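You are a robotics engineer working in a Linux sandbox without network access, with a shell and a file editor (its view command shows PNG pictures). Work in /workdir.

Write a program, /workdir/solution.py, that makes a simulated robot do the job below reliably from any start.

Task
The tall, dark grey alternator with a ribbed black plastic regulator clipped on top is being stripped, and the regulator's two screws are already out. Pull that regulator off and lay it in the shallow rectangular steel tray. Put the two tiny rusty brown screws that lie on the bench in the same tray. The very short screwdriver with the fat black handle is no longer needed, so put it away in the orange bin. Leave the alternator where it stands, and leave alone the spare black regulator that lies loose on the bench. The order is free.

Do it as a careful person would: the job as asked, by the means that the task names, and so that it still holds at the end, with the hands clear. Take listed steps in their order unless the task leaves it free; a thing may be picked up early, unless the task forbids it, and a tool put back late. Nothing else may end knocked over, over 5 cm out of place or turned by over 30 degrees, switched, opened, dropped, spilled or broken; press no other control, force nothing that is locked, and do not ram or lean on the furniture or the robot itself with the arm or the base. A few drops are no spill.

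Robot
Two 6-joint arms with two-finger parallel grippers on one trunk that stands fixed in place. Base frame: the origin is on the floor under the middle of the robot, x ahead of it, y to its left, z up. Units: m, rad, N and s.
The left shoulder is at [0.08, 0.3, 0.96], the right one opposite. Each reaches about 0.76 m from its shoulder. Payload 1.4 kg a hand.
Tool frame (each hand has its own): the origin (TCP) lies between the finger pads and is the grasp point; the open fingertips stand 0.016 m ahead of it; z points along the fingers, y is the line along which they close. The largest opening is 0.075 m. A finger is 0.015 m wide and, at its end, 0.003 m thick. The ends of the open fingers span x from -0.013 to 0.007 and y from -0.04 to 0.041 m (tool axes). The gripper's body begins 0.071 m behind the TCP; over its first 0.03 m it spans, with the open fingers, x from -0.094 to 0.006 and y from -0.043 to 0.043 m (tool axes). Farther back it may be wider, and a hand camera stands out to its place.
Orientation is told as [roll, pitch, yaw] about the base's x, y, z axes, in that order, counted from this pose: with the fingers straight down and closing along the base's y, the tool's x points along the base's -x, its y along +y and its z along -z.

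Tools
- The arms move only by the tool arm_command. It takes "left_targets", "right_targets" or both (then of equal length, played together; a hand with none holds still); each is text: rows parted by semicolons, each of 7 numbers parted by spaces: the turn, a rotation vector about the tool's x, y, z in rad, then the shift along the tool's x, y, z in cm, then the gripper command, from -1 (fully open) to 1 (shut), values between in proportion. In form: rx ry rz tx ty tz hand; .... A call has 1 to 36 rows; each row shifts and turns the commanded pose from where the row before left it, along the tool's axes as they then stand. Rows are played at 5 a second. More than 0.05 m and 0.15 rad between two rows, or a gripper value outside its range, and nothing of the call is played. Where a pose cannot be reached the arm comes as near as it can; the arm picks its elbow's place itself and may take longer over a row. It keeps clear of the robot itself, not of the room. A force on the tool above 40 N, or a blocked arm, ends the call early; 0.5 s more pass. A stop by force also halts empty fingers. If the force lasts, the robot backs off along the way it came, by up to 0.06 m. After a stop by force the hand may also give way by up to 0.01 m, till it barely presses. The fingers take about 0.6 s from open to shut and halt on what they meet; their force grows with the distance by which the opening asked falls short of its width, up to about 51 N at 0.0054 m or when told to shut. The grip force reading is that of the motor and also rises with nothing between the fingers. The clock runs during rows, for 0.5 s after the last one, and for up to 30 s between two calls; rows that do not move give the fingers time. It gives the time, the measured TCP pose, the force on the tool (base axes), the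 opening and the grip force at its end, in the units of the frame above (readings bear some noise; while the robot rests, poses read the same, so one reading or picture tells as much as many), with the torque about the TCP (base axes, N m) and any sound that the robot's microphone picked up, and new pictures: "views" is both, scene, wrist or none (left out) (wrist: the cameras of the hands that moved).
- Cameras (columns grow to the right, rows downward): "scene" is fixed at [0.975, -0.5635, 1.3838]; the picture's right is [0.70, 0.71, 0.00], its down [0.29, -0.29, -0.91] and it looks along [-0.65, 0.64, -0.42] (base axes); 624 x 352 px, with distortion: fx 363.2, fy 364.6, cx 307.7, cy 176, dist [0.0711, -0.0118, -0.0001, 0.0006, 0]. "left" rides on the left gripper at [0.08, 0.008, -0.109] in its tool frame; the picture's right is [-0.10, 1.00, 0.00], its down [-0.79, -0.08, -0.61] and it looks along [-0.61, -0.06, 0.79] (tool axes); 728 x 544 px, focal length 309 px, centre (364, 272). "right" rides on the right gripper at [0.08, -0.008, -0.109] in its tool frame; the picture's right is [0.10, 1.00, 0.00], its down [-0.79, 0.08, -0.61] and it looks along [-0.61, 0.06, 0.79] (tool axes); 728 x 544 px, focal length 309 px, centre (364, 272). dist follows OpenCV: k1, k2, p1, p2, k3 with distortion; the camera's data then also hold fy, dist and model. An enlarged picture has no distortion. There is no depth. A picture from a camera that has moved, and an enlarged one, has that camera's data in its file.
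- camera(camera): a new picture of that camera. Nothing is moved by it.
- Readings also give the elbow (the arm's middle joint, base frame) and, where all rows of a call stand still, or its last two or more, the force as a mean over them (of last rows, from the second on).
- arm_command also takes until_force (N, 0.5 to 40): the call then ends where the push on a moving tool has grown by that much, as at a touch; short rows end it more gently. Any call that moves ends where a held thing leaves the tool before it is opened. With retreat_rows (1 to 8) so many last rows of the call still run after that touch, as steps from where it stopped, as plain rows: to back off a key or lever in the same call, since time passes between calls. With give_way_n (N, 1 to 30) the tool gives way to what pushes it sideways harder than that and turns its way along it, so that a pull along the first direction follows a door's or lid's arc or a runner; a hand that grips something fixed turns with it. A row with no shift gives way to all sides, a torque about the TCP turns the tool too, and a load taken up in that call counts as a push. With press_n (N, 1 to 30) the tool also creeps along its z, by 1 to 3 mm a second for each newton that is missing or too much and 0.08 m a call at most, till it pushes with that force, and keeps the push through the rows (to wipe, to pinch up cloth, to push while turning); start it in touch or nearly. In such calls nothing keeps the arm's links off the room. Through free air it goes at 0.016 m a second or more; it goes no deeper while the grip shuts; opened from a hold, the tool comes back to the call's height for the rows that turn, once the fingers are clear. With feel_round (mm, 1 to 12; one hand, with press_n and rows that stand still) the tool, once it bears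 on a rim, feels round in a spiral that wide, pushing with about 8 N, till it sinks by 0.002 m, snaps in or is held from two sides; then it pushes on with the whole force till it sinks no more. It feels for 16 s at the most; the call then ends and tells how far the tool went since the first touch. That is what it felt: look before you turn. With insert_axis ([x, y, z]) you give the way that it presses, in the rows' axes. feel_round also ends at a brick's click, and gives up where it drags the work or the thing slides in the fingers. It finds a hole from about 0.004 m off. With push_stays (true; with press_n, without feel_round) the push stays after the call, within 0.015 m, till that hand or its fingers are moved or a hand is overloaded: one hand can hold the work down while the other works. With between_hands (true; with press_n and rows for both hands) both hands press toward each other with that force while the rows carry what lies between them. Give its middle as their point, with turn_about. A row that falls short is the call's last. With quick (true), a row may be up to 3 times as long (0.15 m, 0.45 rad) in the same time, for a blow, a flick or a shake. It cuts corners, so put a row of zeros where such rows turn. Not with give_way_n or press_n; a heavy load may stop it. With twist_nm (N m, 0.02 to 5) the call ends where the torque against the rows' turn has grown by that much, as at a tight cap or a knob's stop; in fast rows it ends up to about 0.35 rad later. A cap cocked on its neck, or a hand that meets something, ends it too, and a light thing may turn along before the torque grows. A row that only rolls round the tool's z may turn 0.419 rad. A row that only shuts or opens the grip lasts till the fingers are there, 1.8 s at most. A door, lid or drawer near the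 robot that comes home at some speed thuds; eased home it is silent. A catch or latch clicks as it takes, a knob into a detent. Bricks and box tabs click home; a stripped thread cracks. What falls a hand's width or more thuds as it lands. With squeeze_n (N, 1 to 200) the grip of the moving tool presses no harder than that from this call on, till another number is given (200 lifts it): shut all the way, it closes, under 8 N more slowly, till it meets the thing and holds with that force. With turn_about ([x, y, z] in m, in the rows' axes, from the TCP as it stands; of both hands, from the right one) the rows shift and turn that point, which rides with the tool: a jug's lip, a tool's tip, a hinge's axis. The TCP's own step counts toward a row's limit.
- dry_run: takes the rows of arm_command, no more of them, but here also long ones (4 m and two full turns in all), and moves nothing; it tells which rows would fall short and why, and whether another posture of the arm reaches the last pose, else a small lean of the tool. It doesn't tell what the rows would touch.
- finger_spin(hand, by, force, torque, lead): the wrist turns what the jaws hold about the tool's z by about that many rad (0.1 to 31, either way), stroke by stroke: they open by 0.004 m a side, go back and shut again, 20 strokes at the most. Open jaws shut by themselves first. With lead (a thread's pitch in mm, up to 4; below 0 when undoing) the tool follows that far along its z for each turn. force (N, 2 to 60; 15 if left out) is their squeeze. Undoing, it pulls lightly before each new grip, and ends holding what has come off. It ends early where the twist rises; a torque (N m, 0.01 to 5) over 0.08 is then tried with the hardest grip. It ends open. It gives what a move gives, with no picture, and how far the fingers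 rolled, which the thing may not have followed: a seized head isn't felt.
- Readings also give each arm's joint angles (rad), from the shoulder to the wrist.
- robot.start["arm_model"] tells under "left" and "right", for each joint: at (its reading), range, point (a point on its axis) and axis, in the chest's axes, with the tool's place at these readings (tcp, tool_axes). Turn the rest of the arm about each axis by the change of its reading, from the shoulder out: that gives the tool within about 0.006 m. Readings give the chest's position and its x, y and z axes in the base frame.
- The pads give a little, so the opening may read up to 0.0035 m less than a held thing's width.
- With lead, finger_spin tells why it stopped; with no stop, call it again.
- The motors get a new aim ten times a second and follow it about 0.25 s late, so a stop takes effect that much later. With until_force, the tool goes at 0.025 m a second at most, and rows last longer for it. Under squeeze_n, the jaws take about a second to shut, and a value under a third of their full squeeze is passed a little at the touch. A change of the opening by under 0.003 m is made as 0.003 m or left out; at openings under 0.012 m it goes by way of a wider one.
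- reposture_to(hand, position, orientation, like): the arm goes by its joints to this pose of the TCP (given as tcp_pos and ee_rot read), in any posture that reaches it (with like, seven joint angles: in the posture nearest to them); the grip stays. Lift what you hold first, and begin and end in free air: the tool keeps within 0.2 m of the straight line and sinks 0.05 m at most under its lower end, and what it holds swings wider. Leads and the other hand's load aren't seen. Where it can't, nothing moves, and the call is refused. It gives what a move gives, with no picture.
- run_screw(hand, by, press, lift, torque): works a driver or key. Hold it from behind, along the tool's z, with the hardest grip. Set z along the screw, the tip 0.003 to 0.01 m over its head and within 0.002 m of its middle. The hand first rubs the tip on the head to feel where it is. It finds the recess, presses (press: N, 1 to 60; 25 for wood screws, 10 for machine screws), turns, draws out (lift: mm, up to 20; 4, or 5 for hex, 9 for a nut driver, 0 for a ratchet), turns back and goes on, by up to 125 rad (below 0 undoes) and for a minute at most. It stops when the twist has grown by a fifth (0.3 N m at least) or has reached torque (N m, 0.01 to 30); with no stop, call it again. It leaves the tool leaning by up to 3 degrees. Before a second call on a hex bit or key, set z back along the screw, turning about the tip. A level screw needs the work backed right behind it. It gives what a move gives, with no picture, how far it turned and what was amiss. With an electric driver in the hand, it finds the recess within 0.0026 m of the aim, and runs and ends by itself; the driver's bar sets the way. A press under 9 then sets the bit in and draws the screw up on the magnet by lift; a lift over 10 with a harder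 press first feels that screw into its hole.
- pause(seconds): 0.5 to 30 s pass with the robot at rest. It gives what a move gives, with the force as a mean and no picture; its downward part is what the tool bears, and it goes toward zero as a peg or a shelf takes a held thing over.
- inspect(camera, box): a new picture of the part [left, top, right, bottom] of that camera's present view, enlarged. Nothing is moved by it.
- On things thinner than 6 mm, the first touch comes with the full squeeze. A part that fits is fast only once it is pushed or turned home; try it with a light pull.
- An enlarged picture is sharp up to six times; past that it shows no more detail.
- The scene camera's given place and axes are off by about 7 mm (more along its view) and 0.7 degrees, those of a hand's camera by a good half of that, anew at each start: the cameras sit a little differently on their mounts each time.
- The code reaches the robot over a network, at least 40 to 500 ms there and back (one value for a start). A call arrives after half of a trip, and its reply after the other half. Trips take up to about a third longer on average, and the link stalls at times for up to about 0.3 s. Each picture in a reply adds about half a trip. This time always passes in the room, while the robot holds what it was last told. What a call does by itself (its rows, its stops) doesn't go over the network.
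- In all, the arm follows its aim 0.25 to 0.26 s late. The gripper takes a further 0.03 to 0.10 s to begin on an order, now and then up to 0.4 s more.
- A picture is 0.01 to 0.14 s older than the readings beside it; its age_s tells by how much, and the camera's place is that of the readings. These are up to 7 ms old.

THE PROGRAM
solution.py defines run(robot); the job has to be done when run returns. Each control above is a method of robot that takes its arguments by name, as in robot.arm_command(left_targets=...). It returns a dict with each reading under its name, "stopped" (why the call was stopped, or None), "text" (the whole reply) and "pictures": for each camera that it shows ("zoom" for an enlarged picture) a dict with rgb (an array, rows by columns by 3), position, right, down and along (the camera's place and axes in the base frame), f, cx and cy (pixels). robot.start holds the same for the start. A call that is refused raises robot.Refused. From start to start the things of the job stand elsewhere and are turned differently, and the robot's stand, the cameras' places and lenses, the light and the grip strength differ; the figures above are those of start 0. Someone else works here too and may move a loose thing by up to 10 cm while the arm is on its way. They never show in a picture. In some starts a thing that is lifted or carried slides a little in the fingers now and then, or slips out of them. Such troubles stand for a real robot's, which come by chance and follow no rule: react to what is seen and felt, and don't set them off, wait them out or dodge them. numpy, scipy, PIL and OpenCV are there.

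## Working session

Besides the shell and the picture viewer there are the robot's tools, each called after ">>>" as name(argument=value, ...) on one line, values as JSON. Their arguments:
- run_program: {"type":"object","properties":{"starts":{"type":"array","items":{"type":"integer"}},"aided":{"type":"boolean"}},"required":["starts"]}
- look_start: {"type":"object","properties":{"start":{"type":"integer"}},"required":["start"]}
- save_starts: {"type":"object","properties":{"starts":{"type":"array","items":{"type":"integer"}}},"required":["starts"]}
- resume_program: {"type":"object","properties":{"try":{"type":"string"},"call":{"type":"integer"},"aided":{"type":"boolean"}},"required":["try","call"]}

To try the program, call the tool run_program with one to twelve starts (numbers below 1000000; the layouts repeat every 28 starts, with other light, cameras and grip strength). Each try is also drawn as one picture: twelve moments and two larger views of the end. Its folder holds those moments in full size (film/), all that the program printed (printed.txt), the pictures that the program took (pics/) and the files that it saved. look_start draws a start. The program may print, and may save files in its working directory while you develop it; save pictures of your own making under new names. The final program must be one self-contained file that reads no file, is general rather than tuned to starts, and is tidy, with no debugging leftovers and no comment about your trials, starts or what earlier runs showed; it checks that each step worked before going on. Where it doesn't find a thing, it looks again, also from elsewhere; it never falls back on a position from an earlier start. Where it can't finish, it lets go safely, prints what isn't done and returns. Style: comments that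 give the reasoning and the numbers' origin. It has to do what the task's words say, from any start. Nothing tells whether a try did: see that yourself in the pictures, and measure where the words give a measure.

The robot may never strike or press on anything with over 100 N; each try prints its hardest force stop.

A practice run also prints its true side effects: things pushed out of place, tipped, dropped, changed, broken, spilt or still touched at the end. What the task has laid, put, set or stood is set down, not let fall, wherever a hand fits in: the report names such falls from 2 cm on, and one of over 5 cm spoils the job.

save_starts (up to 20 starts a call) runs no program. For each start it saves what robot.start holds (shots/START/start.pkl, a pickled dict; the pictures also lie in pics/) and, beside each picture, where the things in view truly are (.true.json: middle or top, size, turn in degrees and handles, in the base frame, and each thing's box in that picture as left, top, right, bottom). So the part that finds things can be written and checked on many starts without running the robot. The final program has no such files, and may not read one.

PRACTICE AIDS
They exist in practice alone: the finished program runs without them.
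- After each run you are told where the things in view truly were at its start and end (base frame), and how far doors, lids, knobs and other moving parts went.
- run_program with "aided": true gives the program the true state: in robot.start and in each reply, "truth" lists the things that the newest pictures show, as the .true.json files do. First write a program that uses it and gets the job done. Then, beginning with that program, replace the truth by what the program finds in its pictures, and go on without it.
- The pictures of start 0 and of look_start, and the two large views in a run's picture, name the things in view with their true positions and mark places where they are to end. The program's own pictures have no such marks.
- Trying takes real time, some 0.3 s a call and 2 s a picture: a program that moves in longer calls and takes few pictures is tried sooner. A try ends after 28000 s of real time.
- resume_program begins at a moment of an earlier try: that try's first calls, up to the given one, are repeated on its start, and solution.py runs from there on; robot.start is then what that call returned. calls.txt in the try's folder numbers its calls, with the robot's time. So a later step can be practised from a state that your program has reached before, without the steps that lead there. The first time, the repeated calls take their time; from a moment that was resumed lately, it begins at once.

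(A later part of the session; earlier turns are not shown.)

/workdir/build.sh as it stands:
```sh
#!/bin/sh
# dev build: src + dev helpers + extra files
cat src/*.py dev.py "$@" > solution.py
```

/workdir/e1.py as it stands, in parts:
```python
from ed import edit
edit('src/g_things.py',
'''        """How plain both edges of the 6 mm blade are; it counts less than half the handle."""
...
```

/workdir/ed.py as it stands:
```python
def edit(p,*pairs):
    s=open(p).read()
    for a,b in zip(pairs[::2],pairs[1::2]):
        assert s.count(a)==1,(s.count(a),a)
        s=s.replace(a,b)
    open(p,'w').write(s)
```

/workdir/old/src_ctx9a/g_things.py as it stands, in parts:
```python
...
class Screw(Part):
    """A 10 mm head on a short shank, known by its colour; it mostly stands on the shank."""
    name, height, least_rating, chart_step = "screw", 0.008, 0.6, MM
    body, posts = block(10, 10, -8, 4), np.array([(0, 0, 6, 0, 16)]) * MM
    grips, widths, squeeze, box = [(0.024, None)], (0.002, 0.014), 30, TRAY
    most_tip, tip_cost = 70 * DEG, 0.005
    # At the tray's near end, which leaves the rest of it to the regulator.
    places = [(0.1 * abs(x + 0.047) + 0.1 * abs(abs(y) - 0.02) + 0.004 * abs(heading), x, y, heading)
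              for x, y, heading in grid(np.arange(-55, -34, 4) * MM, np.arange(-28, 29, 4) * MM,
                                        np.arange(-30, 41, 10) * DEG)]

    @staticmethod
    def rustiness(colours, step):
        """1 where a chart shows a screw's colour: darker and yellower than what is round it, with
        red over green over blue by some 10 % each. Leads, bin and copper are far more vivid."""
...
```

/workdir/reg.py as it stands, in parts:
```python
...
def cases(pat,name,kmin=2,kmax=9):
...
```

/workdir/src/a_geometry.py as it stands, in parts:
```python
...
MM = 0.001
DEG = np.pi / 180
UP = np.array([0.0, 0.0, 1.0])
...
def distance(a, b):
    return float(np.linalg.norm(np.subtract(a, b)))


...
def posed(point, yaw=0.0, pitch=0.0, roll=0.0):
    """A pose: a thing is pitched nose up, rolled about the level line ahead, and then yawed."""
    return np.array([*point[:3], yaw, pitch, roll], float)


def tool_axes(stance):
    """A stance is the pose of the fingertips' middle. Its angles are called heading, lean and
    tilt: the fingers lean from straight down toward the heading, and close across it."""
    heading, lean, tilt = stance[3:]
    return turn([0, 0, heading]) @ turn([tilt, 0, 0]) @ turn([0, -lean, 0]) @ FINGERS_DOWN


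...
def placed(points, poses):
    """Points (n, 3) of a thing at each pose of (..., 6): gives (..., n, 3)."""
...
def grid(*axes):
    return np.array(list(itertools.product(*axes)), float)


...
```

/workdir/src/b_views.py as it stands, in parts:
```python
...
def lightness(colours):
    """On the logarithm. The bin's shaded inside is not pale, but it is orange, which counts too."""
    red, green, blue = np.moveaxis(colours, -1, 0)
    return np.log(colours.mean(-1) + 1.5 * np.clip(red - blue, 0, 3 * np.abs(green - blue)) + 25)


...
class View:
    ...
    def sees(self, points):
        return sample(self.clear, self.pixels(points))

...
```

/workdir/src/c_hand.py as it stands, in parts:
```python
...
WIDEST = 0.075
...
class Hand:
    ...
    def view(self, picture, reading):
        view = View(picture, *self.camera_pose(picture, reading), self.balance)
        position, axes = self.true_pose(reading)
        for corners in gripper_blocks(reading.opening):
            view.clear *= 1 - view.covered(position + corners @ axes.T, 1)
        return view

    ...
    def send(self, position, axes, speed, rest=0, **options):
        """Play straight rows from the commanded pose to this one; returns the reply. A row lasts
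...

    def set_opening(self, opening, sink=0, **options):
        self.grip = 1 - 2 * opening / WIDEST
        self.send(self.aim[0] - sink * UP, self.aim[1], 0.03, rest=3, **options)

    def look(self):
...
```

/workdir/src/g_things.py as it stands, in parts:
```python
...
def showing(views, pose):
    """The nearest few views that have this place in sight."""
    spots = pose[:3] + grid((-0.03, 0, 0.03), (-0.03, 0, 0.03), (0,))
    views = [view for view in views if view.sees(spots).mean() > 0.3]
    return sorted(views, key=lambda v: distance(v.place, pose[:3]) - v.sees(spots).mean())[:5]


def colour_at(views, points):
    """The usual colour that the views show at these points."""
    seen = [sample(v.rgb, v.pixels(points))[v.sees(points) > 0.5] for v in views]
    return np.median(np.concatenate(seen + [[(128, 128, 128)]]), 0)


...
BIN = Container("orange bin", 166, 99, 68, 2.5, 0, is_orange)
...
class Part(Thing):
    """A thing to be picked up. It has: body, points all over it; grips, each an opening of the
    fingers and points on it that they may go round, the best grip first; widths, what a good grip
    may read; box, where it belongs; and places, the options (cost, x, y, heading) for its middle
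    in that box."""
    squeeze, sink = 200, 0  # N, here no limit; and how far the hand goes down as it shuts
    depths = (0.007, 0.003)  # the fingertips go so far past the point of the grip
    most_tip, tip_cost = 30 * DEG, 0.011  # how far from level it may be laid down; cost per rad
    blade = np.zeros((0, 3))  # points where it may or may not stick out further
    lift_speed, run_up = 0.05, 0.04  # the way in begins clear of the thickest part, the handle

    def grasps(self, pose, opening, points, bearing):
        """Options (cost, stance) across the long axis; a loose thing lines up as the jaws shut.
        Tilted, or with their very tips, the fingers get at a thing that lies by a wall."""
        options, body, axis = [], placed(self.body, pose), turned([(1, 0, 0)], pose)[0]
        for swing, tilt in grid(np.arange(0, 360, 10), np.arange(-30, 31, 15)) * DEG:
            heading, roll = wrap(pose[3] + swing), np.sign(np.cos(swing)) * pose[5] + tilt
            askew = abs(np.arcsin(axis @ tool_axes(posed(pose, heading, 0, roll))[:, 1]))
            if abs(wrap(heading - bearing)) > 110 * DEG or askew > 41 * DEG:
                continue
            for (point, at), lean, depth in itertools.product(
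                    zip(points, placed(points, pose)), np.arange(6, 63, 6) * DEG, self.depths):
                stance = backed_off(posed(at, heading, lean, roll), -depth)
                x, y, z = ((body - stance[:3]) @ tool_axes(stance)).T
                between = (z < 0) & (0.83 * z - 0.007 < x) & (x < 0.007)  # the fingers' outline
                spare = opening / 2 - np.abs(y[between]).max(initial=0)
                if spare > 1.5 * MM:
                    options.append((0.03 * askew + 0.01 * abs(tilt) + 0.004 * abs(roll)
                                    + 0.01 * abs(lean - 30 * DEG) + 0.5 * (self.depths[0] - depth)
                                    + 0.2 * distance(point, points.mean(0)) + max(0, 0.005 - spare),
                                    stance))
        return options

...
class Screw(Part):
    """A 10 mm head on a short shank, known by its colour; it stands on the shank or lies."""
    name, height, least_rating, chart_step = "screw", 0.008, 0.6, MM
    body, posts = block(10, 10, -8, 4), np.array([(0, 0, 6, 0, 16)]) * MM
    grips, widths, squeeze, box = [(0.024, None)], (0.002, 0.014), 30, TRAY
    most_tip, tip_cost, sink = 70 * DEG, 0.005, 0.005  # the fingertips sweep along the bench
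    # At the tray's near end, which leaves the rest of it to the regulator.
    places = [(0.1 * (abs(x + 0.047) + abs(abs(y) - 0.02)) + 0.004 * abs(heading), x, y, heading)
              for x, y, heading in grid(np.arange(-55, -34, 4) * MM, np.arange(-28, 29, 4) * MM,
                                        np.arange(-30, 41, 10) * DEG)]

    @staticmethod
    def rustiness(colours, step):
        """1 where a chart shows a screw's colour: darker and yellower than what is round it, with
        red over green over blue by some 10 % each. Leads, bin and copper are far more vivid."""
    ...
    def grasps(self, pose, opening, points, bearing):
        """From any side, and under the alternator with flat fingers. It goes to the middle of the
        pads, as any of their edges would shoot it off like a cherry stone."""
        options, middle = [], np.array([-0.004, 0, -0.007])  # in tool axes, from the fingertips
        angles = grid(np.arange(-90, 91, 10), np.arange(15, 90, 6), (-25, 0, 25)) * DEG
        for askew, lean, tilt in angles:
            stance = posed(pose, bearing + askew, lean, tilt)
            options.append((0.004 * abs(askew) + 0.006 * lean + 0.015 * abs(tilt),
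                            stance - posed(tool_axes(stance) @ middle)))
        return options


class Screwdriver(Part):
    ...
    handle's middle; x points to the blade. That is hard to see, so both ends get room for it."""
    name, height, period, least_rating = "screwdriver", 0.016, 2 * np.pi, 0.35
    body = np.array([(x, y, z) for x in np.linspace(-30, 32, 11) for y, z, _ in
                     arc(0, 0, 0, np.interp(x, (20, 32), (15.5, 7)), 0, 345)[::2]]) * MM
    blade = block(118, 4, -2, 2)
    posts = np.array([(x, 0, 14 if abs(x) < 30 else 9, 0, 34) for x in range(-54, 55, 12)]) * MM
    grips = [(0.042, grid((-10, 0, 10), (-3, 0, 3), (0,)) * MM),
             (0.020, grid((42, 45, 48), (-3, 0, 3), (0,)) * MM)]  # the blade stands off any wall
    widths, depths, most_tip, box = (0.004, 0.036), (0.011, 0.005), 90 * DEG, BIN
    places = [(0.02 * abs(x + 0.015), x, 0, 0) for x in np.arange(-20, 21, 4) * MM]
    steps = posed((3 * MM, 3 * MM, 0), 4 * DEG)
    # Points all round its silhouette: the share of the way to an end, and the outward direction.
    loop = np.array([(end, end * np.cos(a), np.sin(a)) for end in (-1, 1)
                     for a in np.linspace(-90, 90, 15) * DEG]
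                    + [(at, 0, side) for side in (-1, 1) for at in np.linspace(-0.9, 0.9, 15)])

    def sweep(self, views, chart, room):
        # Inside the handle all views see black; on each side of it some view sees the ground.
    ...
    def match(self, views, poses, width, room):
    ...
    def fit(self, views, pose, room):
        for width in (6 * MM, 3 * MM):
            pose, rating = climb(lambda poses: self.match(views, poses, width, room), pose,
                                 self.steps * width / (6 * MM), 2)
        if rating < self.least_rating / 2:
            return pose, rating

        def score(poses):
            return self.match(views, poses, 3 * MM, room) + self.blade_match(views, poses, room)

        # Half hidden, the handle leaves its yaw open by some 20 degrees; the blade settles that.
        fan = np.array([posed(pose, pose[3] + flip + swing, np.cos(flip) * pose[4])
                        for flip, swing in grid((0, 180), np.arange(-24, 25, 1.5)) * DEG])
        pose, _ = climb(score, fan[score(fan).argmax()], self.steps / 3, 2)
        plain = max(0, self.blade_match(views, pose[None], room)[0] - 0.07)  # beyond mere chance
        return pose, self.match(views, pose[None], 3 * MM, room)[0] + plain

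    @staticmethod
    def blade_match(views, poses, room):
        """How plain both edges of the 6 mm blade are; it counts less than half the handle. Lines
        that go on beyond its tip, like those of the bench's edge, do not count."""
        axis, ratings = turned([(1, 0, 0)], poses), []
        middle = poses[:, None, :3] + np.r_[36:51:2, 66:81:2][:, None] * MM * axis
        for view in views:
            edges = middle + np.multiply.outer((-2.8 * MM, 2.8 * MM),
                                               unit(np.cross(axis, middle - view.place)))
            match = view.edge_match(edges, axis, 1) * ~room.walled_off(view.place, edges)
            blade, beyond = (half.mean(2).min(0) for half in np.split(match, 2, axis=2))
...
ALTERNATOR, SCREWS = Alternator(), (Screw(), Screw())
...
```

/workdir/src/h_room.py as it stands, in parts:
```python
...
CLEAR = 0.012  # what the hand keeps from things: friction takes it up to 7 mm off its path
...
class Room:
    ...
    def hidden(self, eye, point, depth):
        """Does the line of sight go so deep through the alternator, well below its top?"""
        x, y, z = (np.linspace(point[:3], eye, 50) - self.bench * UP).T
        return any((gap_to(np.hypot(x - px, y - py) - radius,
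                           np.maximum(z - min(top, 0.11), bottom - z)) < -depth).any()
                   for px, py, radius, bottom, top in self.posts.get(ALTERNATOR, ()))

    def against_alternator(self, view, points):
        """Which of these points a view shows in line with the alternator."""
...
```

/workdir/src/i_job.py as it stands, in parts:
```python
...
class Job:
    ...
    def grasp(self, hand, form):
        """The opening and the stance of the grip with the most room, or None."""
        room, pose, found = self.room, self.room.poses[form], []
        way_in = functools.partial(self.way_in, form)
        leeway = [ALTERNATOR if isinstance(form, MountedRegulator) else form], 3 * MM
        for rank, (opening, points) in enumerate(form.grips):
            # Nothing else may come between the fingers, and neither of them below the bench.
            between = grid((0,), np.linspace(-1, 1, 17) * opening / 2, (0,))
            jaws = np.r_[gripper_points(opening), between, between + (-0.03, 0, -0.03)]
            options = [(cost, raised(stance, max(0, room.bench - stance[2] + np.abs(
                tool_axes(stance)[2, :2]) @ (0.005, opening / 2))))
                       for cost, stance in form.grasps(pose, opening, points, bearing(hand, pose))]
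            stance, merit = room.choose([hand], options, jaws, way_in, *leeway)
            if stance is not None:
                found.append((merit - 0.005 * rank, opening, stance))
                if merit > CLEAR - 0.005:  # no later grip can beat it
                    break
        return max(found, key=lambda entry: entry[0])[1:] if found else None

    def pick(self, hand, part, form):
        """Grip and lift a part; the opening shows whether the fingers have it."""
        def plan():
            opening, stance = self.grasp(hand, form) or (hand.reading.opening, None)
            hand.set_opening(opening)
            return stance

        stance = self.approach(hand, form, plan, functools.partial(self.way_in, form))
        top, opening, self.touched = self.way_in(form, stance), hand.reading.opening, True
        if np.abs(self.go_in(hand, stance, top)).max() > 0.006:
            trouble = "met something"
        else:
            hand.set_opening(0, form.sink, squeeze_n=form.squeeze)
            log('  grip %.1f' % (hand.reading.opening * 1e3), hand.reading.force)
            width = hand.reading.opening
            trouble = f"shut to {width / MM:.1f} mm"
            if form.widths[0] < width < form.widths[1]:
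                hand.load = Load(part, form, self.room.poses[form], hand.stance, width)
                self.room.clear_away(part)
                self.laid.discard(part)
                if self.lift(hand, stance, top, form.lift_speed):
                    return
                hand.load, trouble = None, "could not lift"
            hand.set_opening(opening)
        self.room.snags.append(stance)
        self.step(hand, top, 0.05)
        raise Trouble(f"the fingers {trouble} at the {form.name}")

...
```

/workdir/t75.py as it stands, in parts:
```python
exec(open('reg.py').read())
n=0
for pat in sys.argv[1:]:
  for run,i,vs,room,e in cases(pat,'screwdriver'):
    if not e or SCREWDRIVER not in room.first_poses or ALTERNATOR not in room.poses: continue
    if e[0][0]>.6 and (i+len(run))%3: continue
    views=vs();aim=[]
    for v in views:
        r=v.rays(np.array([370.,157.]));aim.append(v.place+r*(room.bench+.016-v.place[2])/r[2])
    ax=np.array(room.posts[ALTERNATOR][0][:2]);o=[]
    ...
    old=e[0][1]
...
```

```bash
cd /workdir && cat > e_.py <<'E'
from ed import edit
edit('src/c_hand.py','''    def set_opening(self, opening, sink=0, **options):
        self.grip = 1 - 2 * opening / WIDEST
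        self.send(self.aim[0] - sink * UP, self.aim[1], 0.03, rest=3, **options)
''','''    def bear_down(self, level):
        """Command the fingertips 6 mm below this level, so that they bear on it with a few N."""
        depth = self.reading.position[2] - (self.stance[2] - level + 0.006)
        self.send(np.minimum(self.aim[0], (np.inf, np.inf, depth)), self.aim[1], 0.025)

    def set_opening(self, opening, **options):
        self.grip = 1 - 2 * opening / WIDEST
        self.send(*self.aim, 0.03, rest=3, **options)
''')
edit('src/i_job.py','''            hand.set_opening(0, form.sink, squeeze_n=form.squeeze)
''','''            if form in SCREWS:  # the fingertips sweep along the bench, or they pass over it
                hand.bear_down(self.room.bench)
            hand.set_opening(0, squeeze_n=form.squeeze)
''','''                found.append((merit - 0.005 * rank, opening, stance))
                if merit > CLEAR - 0.005:  # no later grip can beat it
''','''                found.append((merit - form.rank_cost * rank, opening, stance))
                if merit > CLEAR - form.rank_cost:  # no later grip can beat it
''')
edit('src/g_things.py','''    squeeze, sink = 200, 0  # N, here no limit; and how far the hand goes down as it shuts
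''','''    squeeze = 200  # N, here no limit
    rank_cost = 0.005  # a grip has to have so much more room than the one before it
''','''    most_tip, tip_cost, sink = 70 * DEG, 0.005, 0.005  # the fingertips sweep along the bench
''','''    most_tip, tip_cost = 70 * DEG, 0.005
''','''            askew = abs(np.arcsin(axis @ tool_axes(posed(pose, heading, 0, roll))[:, 1]))
''','''            askew = np.arcsin(min(1, abs(axis @ tool_axes(posed(pose, heading, 0, roll))[:, 1])))
''','''        options, middle = [], np.array([-0.004, 0, -0.007])  # in tool axes, from the fingertips
        angles = grid(np.arange(-90, 91, 10), np.arange(15, 90, 6), (-25, 0, 25)) * DEG
        for askew, lean, tilt in angles:
            stance = posed(pose, bearing + askew, lean, tilt)
''','''        options, angles = [], grid(np.arange(-90, 91, 10), np.arange(15, 90, 6), (-25, 0, 25)) * DEG
        for askew, lean, tilt in angles:
            # In tool axes, from the fingertips; flat pads are near the bench for a longer stretch.
            middle = np.array([-4, 0, -np.interp(lean / DEG, (57, 75), (7, 11))]) * MM
            stance = posed(pose, bearing + askew, lean, tilt)
''','''    widths, depths, most_tip, box = (0.004, 0.036), (0.011, 0.005), 90 * DEG, BIN
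''','''    rank_cost = 0.015  # the blade is a last resort, as it may be at the other end
    widths, depths, most_tip, box = (0.004, 0.036), (0.011, 0.005), 90 * DEG, BIN
''','''        plain = max(0, self.blade_match(views, pose[None], room)[0] - 0.07)  # beyond mere chance
        return pose, self.match(views, pose[None], 3 * MM, room)[0] + plain
''','''        plain = max(0, self.blade_match(views, pose[None], room)[0] - 0.07)  # beyond mere chance
        return pose, (self.match(views, pose[None], 3 * MM, room)[0] + plain
                      + self.newness(views, pose, room))

    @staticmethod
    def newness(views, pose, room):
        """It speaks for a place if it has turned darker since the first pictures than any shadow
        makes it. That helps where the handle has fallen among other black things."""
        core = placed(grid((-18, -6, 6, 18), (-8, 0, 8), (0,)) * MM, pose)
        then = lightness(colour_at(showing(room.first_views, pose), core))
        now = max(lightness(colour_at([view], core)) for view in views if view.sees(core).any())
        return np.interp(then - now, (0.35, 0.65), (0, 0.15))
''')
E
python e_.py && ./build.sh && cat > t77.py <<'E'
exec(open('reg.py').read())
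def dark(views,pose,room):
    core = placed(grid((-18, -6, 6, 18), (-8, 0, 8), (0,)) * MM, pose)
    then = lightness(colour_at(showing(room.first_views, pose), core))
    return then-max([lightness(colour_at([view], core)) for view in views if view.sees(core).any()],default=9)
for pat in sys.argv[1:]:
  for name in ('screwdriver','fallen screwdriver'):
   for run,i,vs,room,e in cases(pat,name):
    if not e: continue
    views=vs();o=[]
    for a,p in e:
        if a>.17 and all(distance(p[:2],q[:2])>.012 for _,q in o): o.append((a,p))
    r=[(a,p,dark([v for v in views if not room.hidden(v.place,p,.012)] or views,p,room)) for a,p in o]
    r=[x for x in r if x[0]<.6 and (x[2]>.3 or x[0]>.3)]
    if r: print(run,i,name[0],' | '.join('%.2f %d %d %d d%.2f'%(a,*p[:3]*1e3,d) for a,p,d in r),flush=True)
E
python t77.py '069*' '065*' '057*' '067*' | cut -c1-120
```

```text
069_start140 313 s 0.21 510 -250 891 d1.13
069_start140 470 s 0.20 500 -252 891 d0.94
069_start141 232 s 0.34 561 214 890 d0.62 | 0.27 586 92 890 d0.32
069_start143 303 s 0.57 519 7 889 d0.67
069_start145 202 s 0.40 552 159 893 d0.96
069_start145 240 s 0.42 510 137 893 d0.88
069_start145 280 s 0.39 512 134 893 d0.88
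069_start145 314 s 0.40 516 133 893 d0.84
069_start145 353 s 0.20 518 134 893 d0.88
069_start145 367 s 0.34 519 133 893 d0.87
069_start145 381 s 0.33 519 132 893 d0.84
069_start145 398 s 0.22 519 135 893 d0.86
069_start145 412 s 0.43 518 133 893 d0.88
069_start145 586 s 0.26 519 133 893 d0.88
069_start145 600 s 0.28 519 132 893 d0.79
069_start145 614 s 0.37 518 134 893 d0.87
069_start140 194 f 0.52 585 243 891 d0.08
069_start140 257 f 0.55 468 -44 894 d0.67
069_start141 162 f 0.50 577 239 891 d0.12
069_start141 195 f 0.48 575 239 891 d0.08
069_start141 233 f 0.44 562 214 890 d0.65
069_start141 294 f 0.58 463 -45 890 d0.71
069_start142 358 f 0.19 590 169 907 d0.81
069_start142 424 f 0.53 420 -57 899 d0.48
069_start143 238 f 0.50 629 287 888 d0.09 | 0.40 577 144 905 d0.26 | 0.38 577 156 911 d0.68
069_start145 165 f 0.53 580 241 891 d0.01
069_start145 203 f 0.44 554 158 891 d0.94
069_start145 241 f 0.40 512 137 892 d0.87
069_start145 281 f 0.25 520 134 885 d0.86
069_start145 315 f 0.31 512 133 901 d0.84
069_start145 354 f 0.30 516 136 900 d0.91
069_start145 368 f 0.30 518 132 895 d0.89
069_start145 382 f 0.32 518 132 894 d0.87
069_start145 399 f 0.31 515 134 899 d0.87
069_start145 413 f 0.25 517 134 897 d0.91
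069_start145 587 f 0.35 512 133 898 d0.90
069_start145 601 f 0.25 522 128 888 d0.77
069_start145 615 f 0.30 521 131 892 d0.79
069_start145 681 f 0.53 467 -40 891 d0.69
069_start145 731 f 0.23 541 -148 924 d0.38
065_start127 432 s 0.22 646 -127 888 d0.42
065_start128 195 s 0.35 562 95 901 d0.10
065_start129 304 s 0.27 554 -249 898 d0.74
065_start130 430 s 0.27 593 -79 894 d0.60
065_start131 1155 s 0.32 556 -89 896 d0.57
065_start135 285 s 0.24 572 -38 890 d0.54
065_start135 300 s 0.20 570 -47 890 d0.37
065_start135 430 s 0.23 571 -36 890 d0.62
065_start135 445 s 0.20 570 -47 890 d0.39
065_start135 699 s 0.22 610 -130 890 d0.44 | 0.21 656 -129 890 d0.67
065_start135 715 s 0.38 609 -132 890 d0.59 | 0.31 568 -49 890 d0.25
065_start135 738 s 0.41 609 -130 890 d0.54
065_start136 163 s 0.34 562 88 896 d0.23
065_start139 429 s 0.22 549 -177 898 d0.34
065_start127 159 f 0.44 628 237 889 d0.12
065_start127 219 f 0.56 515 -48 889 d0.71
065_start128 196 f 0.56 576 240 897 d0.12
065_start128 239 f 0.55 575 241 897 d0.12
065_start128 301 f 0.59 458 -35 900 d0.80
065_start128 790 f 0.21 536 -244 904 d1.44
065_start129 187 f 0.46 626 239 899 d0.13
065_start129 247 f 0.59 512 -41 899 d0.59
065_start131 459 f 0.53 465 3 897 d0.71
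065_start134 435 f 0.19 540 -199 894 d1.30
065_start135 167 f 0.45 632 242 888 d0.11
065_start135 301 f 0.21 618 -15 900 d0.35
065_start135 480 f 0.18 599 409 915 d0.47
065_start135 527 f 0.21 579 -30 881 d0.63
065_start135 700 f 0.34 660 -125 887 d0.72
065_start135 716 f 0.32 657 -126 890 d0.73 | 0.25 591 -142 917 d0.38
065_start135 739 f 0.22 671 -130 885 d0.33
065_start136 164 f 0.55 574 234 895 d0.08
065_start139 160 f 0.41 492 47 910 d0.18
057_start120 432 s 0.28 562 -135 894 d0.56
057_start121 506 s 0.30 514 -137 895 d0.49
057_start122 280 s 0.18 451 -150 891 d0.32
057_start122 437 s 0.34 514 -80 891 d0.66
057_start123 1062 s 0.32 512 -253 893 d1.17
057_start124 232 s 0.58 416 -18 896 d0.58
057_start125 432 s 0.45 552 -79 899 d0.51
057_start119 209 f 0.50 624 289 898 d0.11
057_start119 266 f 0.54 509 18 895 d0.76
057_start120 173 f 0.53 573 237 896 d0.09
057_start120 285 f 0.19 545 -249 894 d1.60
057_start121 507 f 0.23 454 -195 965 d0.42
057_start122 166 f 0.19 624 224 896 d0.33
057_start122 224 f 0.58 415 14 893 d0.69 | 0.18 550 -120 936 d0.36
057_start123 381 f 0.58 576 236 894 d0.02
057_start123 437 f 0.53 459 -20 897 d0.58
057_start125 224 f 0.59 456 8 900 d0.64
057_start125 433 f 0.19 540 -196 899 d1.43
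057_start126 258 f 0.55 463 -48 896 d0.67
067_start135 17 s 0.42 578 -21 890 d0.50
067_start135 32 s 0.35 578 -21 890 d0.50
067_start135 18 f 0.32 575 -27 887 d0.76
067_start135 33 f 0.33 575 -24 895 d0.50 | 0.18 632 140 899 d0.69
```

```bash
cd /workdir && cat > e_.py <<'E'
from ed import edit
edit('src/g_things.py','''        now = max(lightness(colour_at([view], core)) for view in views if view.sees(core).any())
        return np.interp(then - now, (0.35, 0.65), (0, 0.15))
''','''        now = max((lightness(colour_at([view], core)) for view in views
                   if view.sees(core).any() and not room.against_alternator(view, core).any()),
                  default=then)
        return np.interp(then - now, (0.5, 0.8), (0, 0.15))
''')
E
python e_.py && ./build.sh && python t75.py '069_start145' '069_start143' '069_start141' | cut -c1-150; grep STATE runs/069_start142/log.txt | head -8 | tr '\n' ';'
```

```text
069_start145 202 old 0.40 -25 112 9 || 0.54 -24 112 9 | 0.30 -1 128 -131
069_start145 240 old 0.42 -67 90 -168 || 0.57 -68 90 -168
069_start145 280 old 0.39 -65 87 -164 || 0.35 -61 89 21
069_start145 314 old 0.40 -61 86 -158 || 0.42 -61 85 20
069_start145 353 old 0.20 -59 87 27 || 0.35 -58 87 27
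069_start145 367 old 0.34 -58 86 27 || 0.49 -58 86 28 | 0.31 96 2 -54
069_start145 381 old 0.33 -58 85 30 || 0.48 -58 84 30
069_start145 398 old 0.22 -58 88 24 || 0.38 -59 87 26
069_start145 412 old 0.43 -59 86 -159 || 0.36 -57 82 -137
069_start145 586 old 0.26 -58 86 27 || 0.42 -58 86 28
069_start145 600 old 0.28 -58 85 30 || 0.43 -57 84 -138
069_start145 614 old 0.37 -59 87 20 || 0.43 -57 85 -138
069_start143 237 old 0.70 -3 193 0 || 0.46 -2 194 -1
069_start143 303 old 0.57 -111 -86 4 || 0.46 -110 -86 3
069_start143 357 old 0.82 -67 -319 -180 || 0.90 -67 -318 179
069_start143 531 old 1.19 -66 -319 -180 || 0.79 -66 -319 -179
069_start141 232 old 0.34 -17 170 4 || 0.39 -16 170 4
STATE 18 advance screw;STATE 51 advance screw;STATE 72 advance screw;STATE 91 advance screw;STATE 119 advance screw;STATE 149 advance screw;STATE 170 advance screw;STATE 191 picked screw right;
```

```bash
cd /workdir && printf '069_start142 51 S0\n069_start142 149 S0\n' > res.txt && ./build.sh exp_state.py
```

```text
(no output)
```

>>> resume_program(try="069_start142", call=51)

```text
start 142: the program ran to its end; ended at 192 s after 41 calls; force stops 0; side effects: none; picture: runs/070_start142/film.png
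truly, at the start (base frame, m): worn regulator middle [0.498, 0.036, 1.022], turned -78.0 degrees; steel parts tray top [0.51, -0.125, 0.883], turned 0.0 degrees; steel parts tray middle [0.51, -0.125, 0.891], turned 0.0 degrees; regulator screw middle [0.42, -0.05, 0.886], turned -90.0 degrees; stubby screwdriver middle [0.545, 0.237, 0.896], turned -90.0 degrees; orange parts bin middle [0.49, -0.25, 0.915], turned 0.0 degrees; red test lead middle [0.401, 0.185, 0.831]; black test lead middle [0.401, 0.154, 0.806]; red tool tin middle [0.471, 0.413, 0.892], turned -19.0 degrees; red test probe middle [0.434, 0.151, 0.885], turned -22.0 degrees; cross-peen hammer middle [0.46, -0.535, 0.894], turned -102.0 degrees; multimeter dial middle [0.553, 0.312, 0.915], turned to 0.0 degrees (shut -100.0, open 100.0); red tin lid middle [0.491, 0.469, 0.892], turned to 180.0 degrees (shut 0.0, open 180.0); digital multimeter middle [0.562, 0.313, 0.901], turned -86.0 degrees; black test probe middle [0.469, 0.089, 0.885], turned -26.0 degrees; yellow hold button middle [0.578, 0.334, 0.912], slid to -0.0 (shut 0.0, open 0.002)
truly, at the end (base frame, m): worn regulator middle [0.498, 0.036, 1.022], turned -78.0 degrees; steel parts tray top [0.51, -0.125, 0.883], turned 0.0 degrees; regulator screw middle [0.401, -0.165, 0.886], turned -171.0 degrees; steel parts tray middle [0.51, -0.125, 0.891], turned 0.0 degrees; regulator screw middle [0.468, -0.151, 0.888], turned 145.0 degrees; stubby screwdriver middle [0.545, 0.237, 0.896], turned -90.0 degrees; orange parts bin middle [0.49, -0.25, 0.915], turned 0.0 degrees; red tool tin middle [0.471, 0.413, 0.892], turned -19.0 degrees; red test probe middle [0.434, 0.151, 0.885], turned -22.0 degrees; multimeter dial middle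 [0.553, 0.312, 0.915], turned to 0.0 degrees (shut -100.0, open 100.0); cross-peen hammer middle [0.46, -0.535, 0.894], turned -102.0 degrees; red test lead middle [0.401, 0.185, 0.831]; digital multimeter middle [0.562, 0.313, 0.901], turned -86.0 degrees; yellow hold button middle [0.578, 0.334, 0.912], slid to -0.0 (shut 0.0, open 0.002); red tin lid middle [0.491, 0.469, 0.892], turned to 180.0 degrees (shut 0.0, open 180.0); wrench socket middle [0.637, 0.263, 1.07], turned to 0.0 degrees (shut 0.0, open 360.0)
truly, parts that move: multimeter dial turns from -100 (shut) to 100 (open) degrees: 0 at the start, 0 to 0 on the way, 0 at the end; red tin lid turns from 0 (shut) to 180 (open) degrees: 180 at the start, 180 to 180 on the way, 180 at the end; yellow hold button slides from 0 (shut) to 2 (open) mm: -0 at the start, -0 to -0 on the way, -0 at the end; wrench socket turns from 0 (shut) to 360 (open) degrees: 0 at the start, 0 to 0 on the way, 0 at the end; battery release button slides from 0 (shut) to 2 (open) mm: -0 at the start, -0 to -0 on the way, -0 at the end; small bench drawer slides from 0 (shut) to 320 (open) mm: 0 at the start, 0 to 0 on the way, 0 at the end
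['069_start142', '51', 'S0']
None
```

>>> resume_program(try="069_start142", call=149)

```text
start 142: the program ran to its end; ended at 358 s after 49 calls; force stops 0; side effects: none; picture: runs/071_start142/film.png
truly, at the start (base frame, m): worn regulator middle [0.498, 0.036, 1.022], turned -78.0 degrees; steel parts tray top [0.51, -0.125, 0.883], turned 0.0 degrees; steel parts tray middle [0.51, -0.125, 0.891], turned 0.0 degrees; regulator screw middle [0.42, -0.05, 0.886], turned -90.0 degrees; stubby screwdriver middle [0.545, 0.237, 0.896], turned -90.0 degrees; orange parts bin middle [0.49, -0.25, 0.915], turned 0.0 degrees; red test lead middle [0.401, 0.185, 0.831]; black test lead middle [0.401, 0.154, 0.806]; red tool tin middle [0.471, 0.413, 0.892], turned -19.0 degrees; red test probe middle [0.434, 0.151, 0.885], turned -22.0 degrees; cross-peen hammer middle [0.46, -0.535, 0.894], turned -102.0 degrees; multimeter dial middle [0.553, 0.312, 0.915], turned to 0.0 degrees (shut -100.0, open 100.0); red tin lid middle [0.491, 0.469, 0.892], turned to 180.0 degrees (shut 0.0, open 180.0); digital multimeter middle [0.562, 0.313, 0.901], turned -86.0 degrees; black test probe middle [0.469, 0.089, 0.885], turned -26.0 degrees; yellow hold button middle [0.578, 0.334, 0.912], slid to -0.0 (shut 0.0, open 0.002)
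truly, at the end (base frame, m): worn regulator middle [0.497, 0.037, 1.022], turned -79.0 degrees; steel parts tray top [0.512, -0.132, 0.883], turned 2.0 degrees; regulator screw middle [0.401, -0.165, 0.886], turned -171.0 degrees; steel parts tray middle [0.512, -0.132, 0.891], turned 2.0 degrees; regulator screw middle [0.48, -0.144, 0.888], turned -125.0 degrees; stubby screwdriver middle [0.545, 0.237, 0.896], turned -90.0 degrees; orange parts bin middle [0.49, -0.25, 0.915], turned 0.0 degrees; cross bit middle [0.463, 0.41, 0.89], turned -103.0 degrees; red tool tin middle [0.471, 0.413, 0.892], turned -19.0 degrees; cross bit middle [0.463, 0.424, 0.89], turned -105.0 degrees; red test probe middle [0.434, 0.151, 0.885], turned -22.0 degrees; flat bit middle [0.502, 0.396, 0.89], turned -113.0 degrees; multimeter dial middle [0.553, 0.312, 0.915], turned to 0.0 degrees (shut -100.0, open 100.0); cross-peen hammer middle [0.46, -0.535, 0.894], turned -102.0 degrees; flat bit middle [0.501, 0.407, 0.89], turned -117.0 degrees; red test lead middle [0.401, 0.185, 0.831]
truly, parts that move: multimeter dial turns from -100 (shut) to 100 (open) degrees: 0 at the start, 0 to 0 on the way, 0 at the end; red tin lid turns from 0 (shut) to 180 (open) degrees: 180 at the start, 180 to 180 on the way, 180 at the end; yellow hold button slides from 0 (shut) to 2 (open) mm: -0 at the start, -0 to -0 on the way, -0 at the end; small bench drawer slides from 0 (shut) to 320 (open) mm: 0 at the start, 0 to 0 on the way, 0 at the end
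['069_start142', '149', 'S0']
None
```

```bash
cd /workdir; for r in 070 071; do cat runs/${r}_start142/log.txt | grep -v -e 'find steel' -e 'find orange' -e route -e 'step' -e look | cut -c1-130 | awk '/creep/{c=$0;next} {if(c)print c;c="";print}' | grep -v -e "stance.*9[89][0-9]\.[0-9]*,.*room" | head -50; done
```

```text
RES ['069_start142', '51', 'S0']
== screw
STATE 51 advance screw
  find screw 3 1.15 [478 -39 887] [0 0 0] | 1.01 [476 -41 891] [0 0 0] | 0.30 [ 617 -193  887] [0 0 0]
  stance right (array([480.8, -37.7, 890.4, 122. ,  27. , -25. ]), 'room 4.3')
  stance right (array([480.8, -37.7, 890.4, 122. ,  27. , -25. ]), 'room 4.3')
   zoom05 right
  find screw 1 1.34 [483 -39 887] [0 0 0] | 1.33 [484 -44 891] [0 0 0] | 0.84 [523  -2 891] [0 0 0]
   sideways 4.8
   creep [ 0.6 -0.6 -0.4] [-1.   0.8 -5.8] [ 1.1 -0.2  2.2]
  grip 3.2 [-0.6 -0.4  2.7]
   lift [ -3.   -1.3 -11.7] 3.2 [ 1.1  0.7 -2.1]
STATE 72 picked screw right
  stance right (array([ 459.8, -148.1,  890.5,    0.5,   26.9,    0. ]), 'room 12.9')
   creep [-0.3  0.2 -0.2] [-1.6 -1.  -5.1] [-0.4  1.3  1.4]
== screw
STATE 84 advance screw
  find screw 3 1.74 [ 463 -151  887] [180   0   0] | 1.74 [ 461 -152  891] [180   0   0] | 0.45 [571 -77 891] [180   0   0]
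RES ['069_start142', '149', 'S0']
== screw
STATE 149 advance screw
  find screw 3 0.82 [436 -23 887] [0 0 0] | 0.78 [435 -26 891] [0 0 0] | 0.22 [551 117 887] [0 0 0]
  stance right (array([444.9, -18.7, 888.3,  26.4,  81. ,   0. ]), 'room 12.5')
  stance right (array([444.9, -18.7, 888.3,  26.4,  81. ,   0. ]), 'room 12.5')
   creep [-0.6 -0.   0.2] [ 2.2  0.6 -1.1] [-1.7 -0.5  1. ]
  grip 12.3 [-2.3 -2.1  2.5]
   lift [ 1.5 -1.2 -1.4] 12.3 [ 2.3  1.7 -2.5]
STATE 171 picked screw right
  stance right (array([ 480.4, -146.9,  886.6,    1.5,   47.6,    0. ]), 'room 12.4')
   creep [-2.7 -0.5 -1. ] [-8.8 -2.2 -9.1] [4.2 0.9 2.2]
== screw
STATE 190 advance screw
  find screw 3 1.86 [ 473 -146  891] [0 0 0] | 1.86 [ 475 -145  887] [0 0 0] | 0.24 [577 -81 891] [0 0 0]
```

```bash
cd /workdir && ./build.sh
```

```text
(no output)
```

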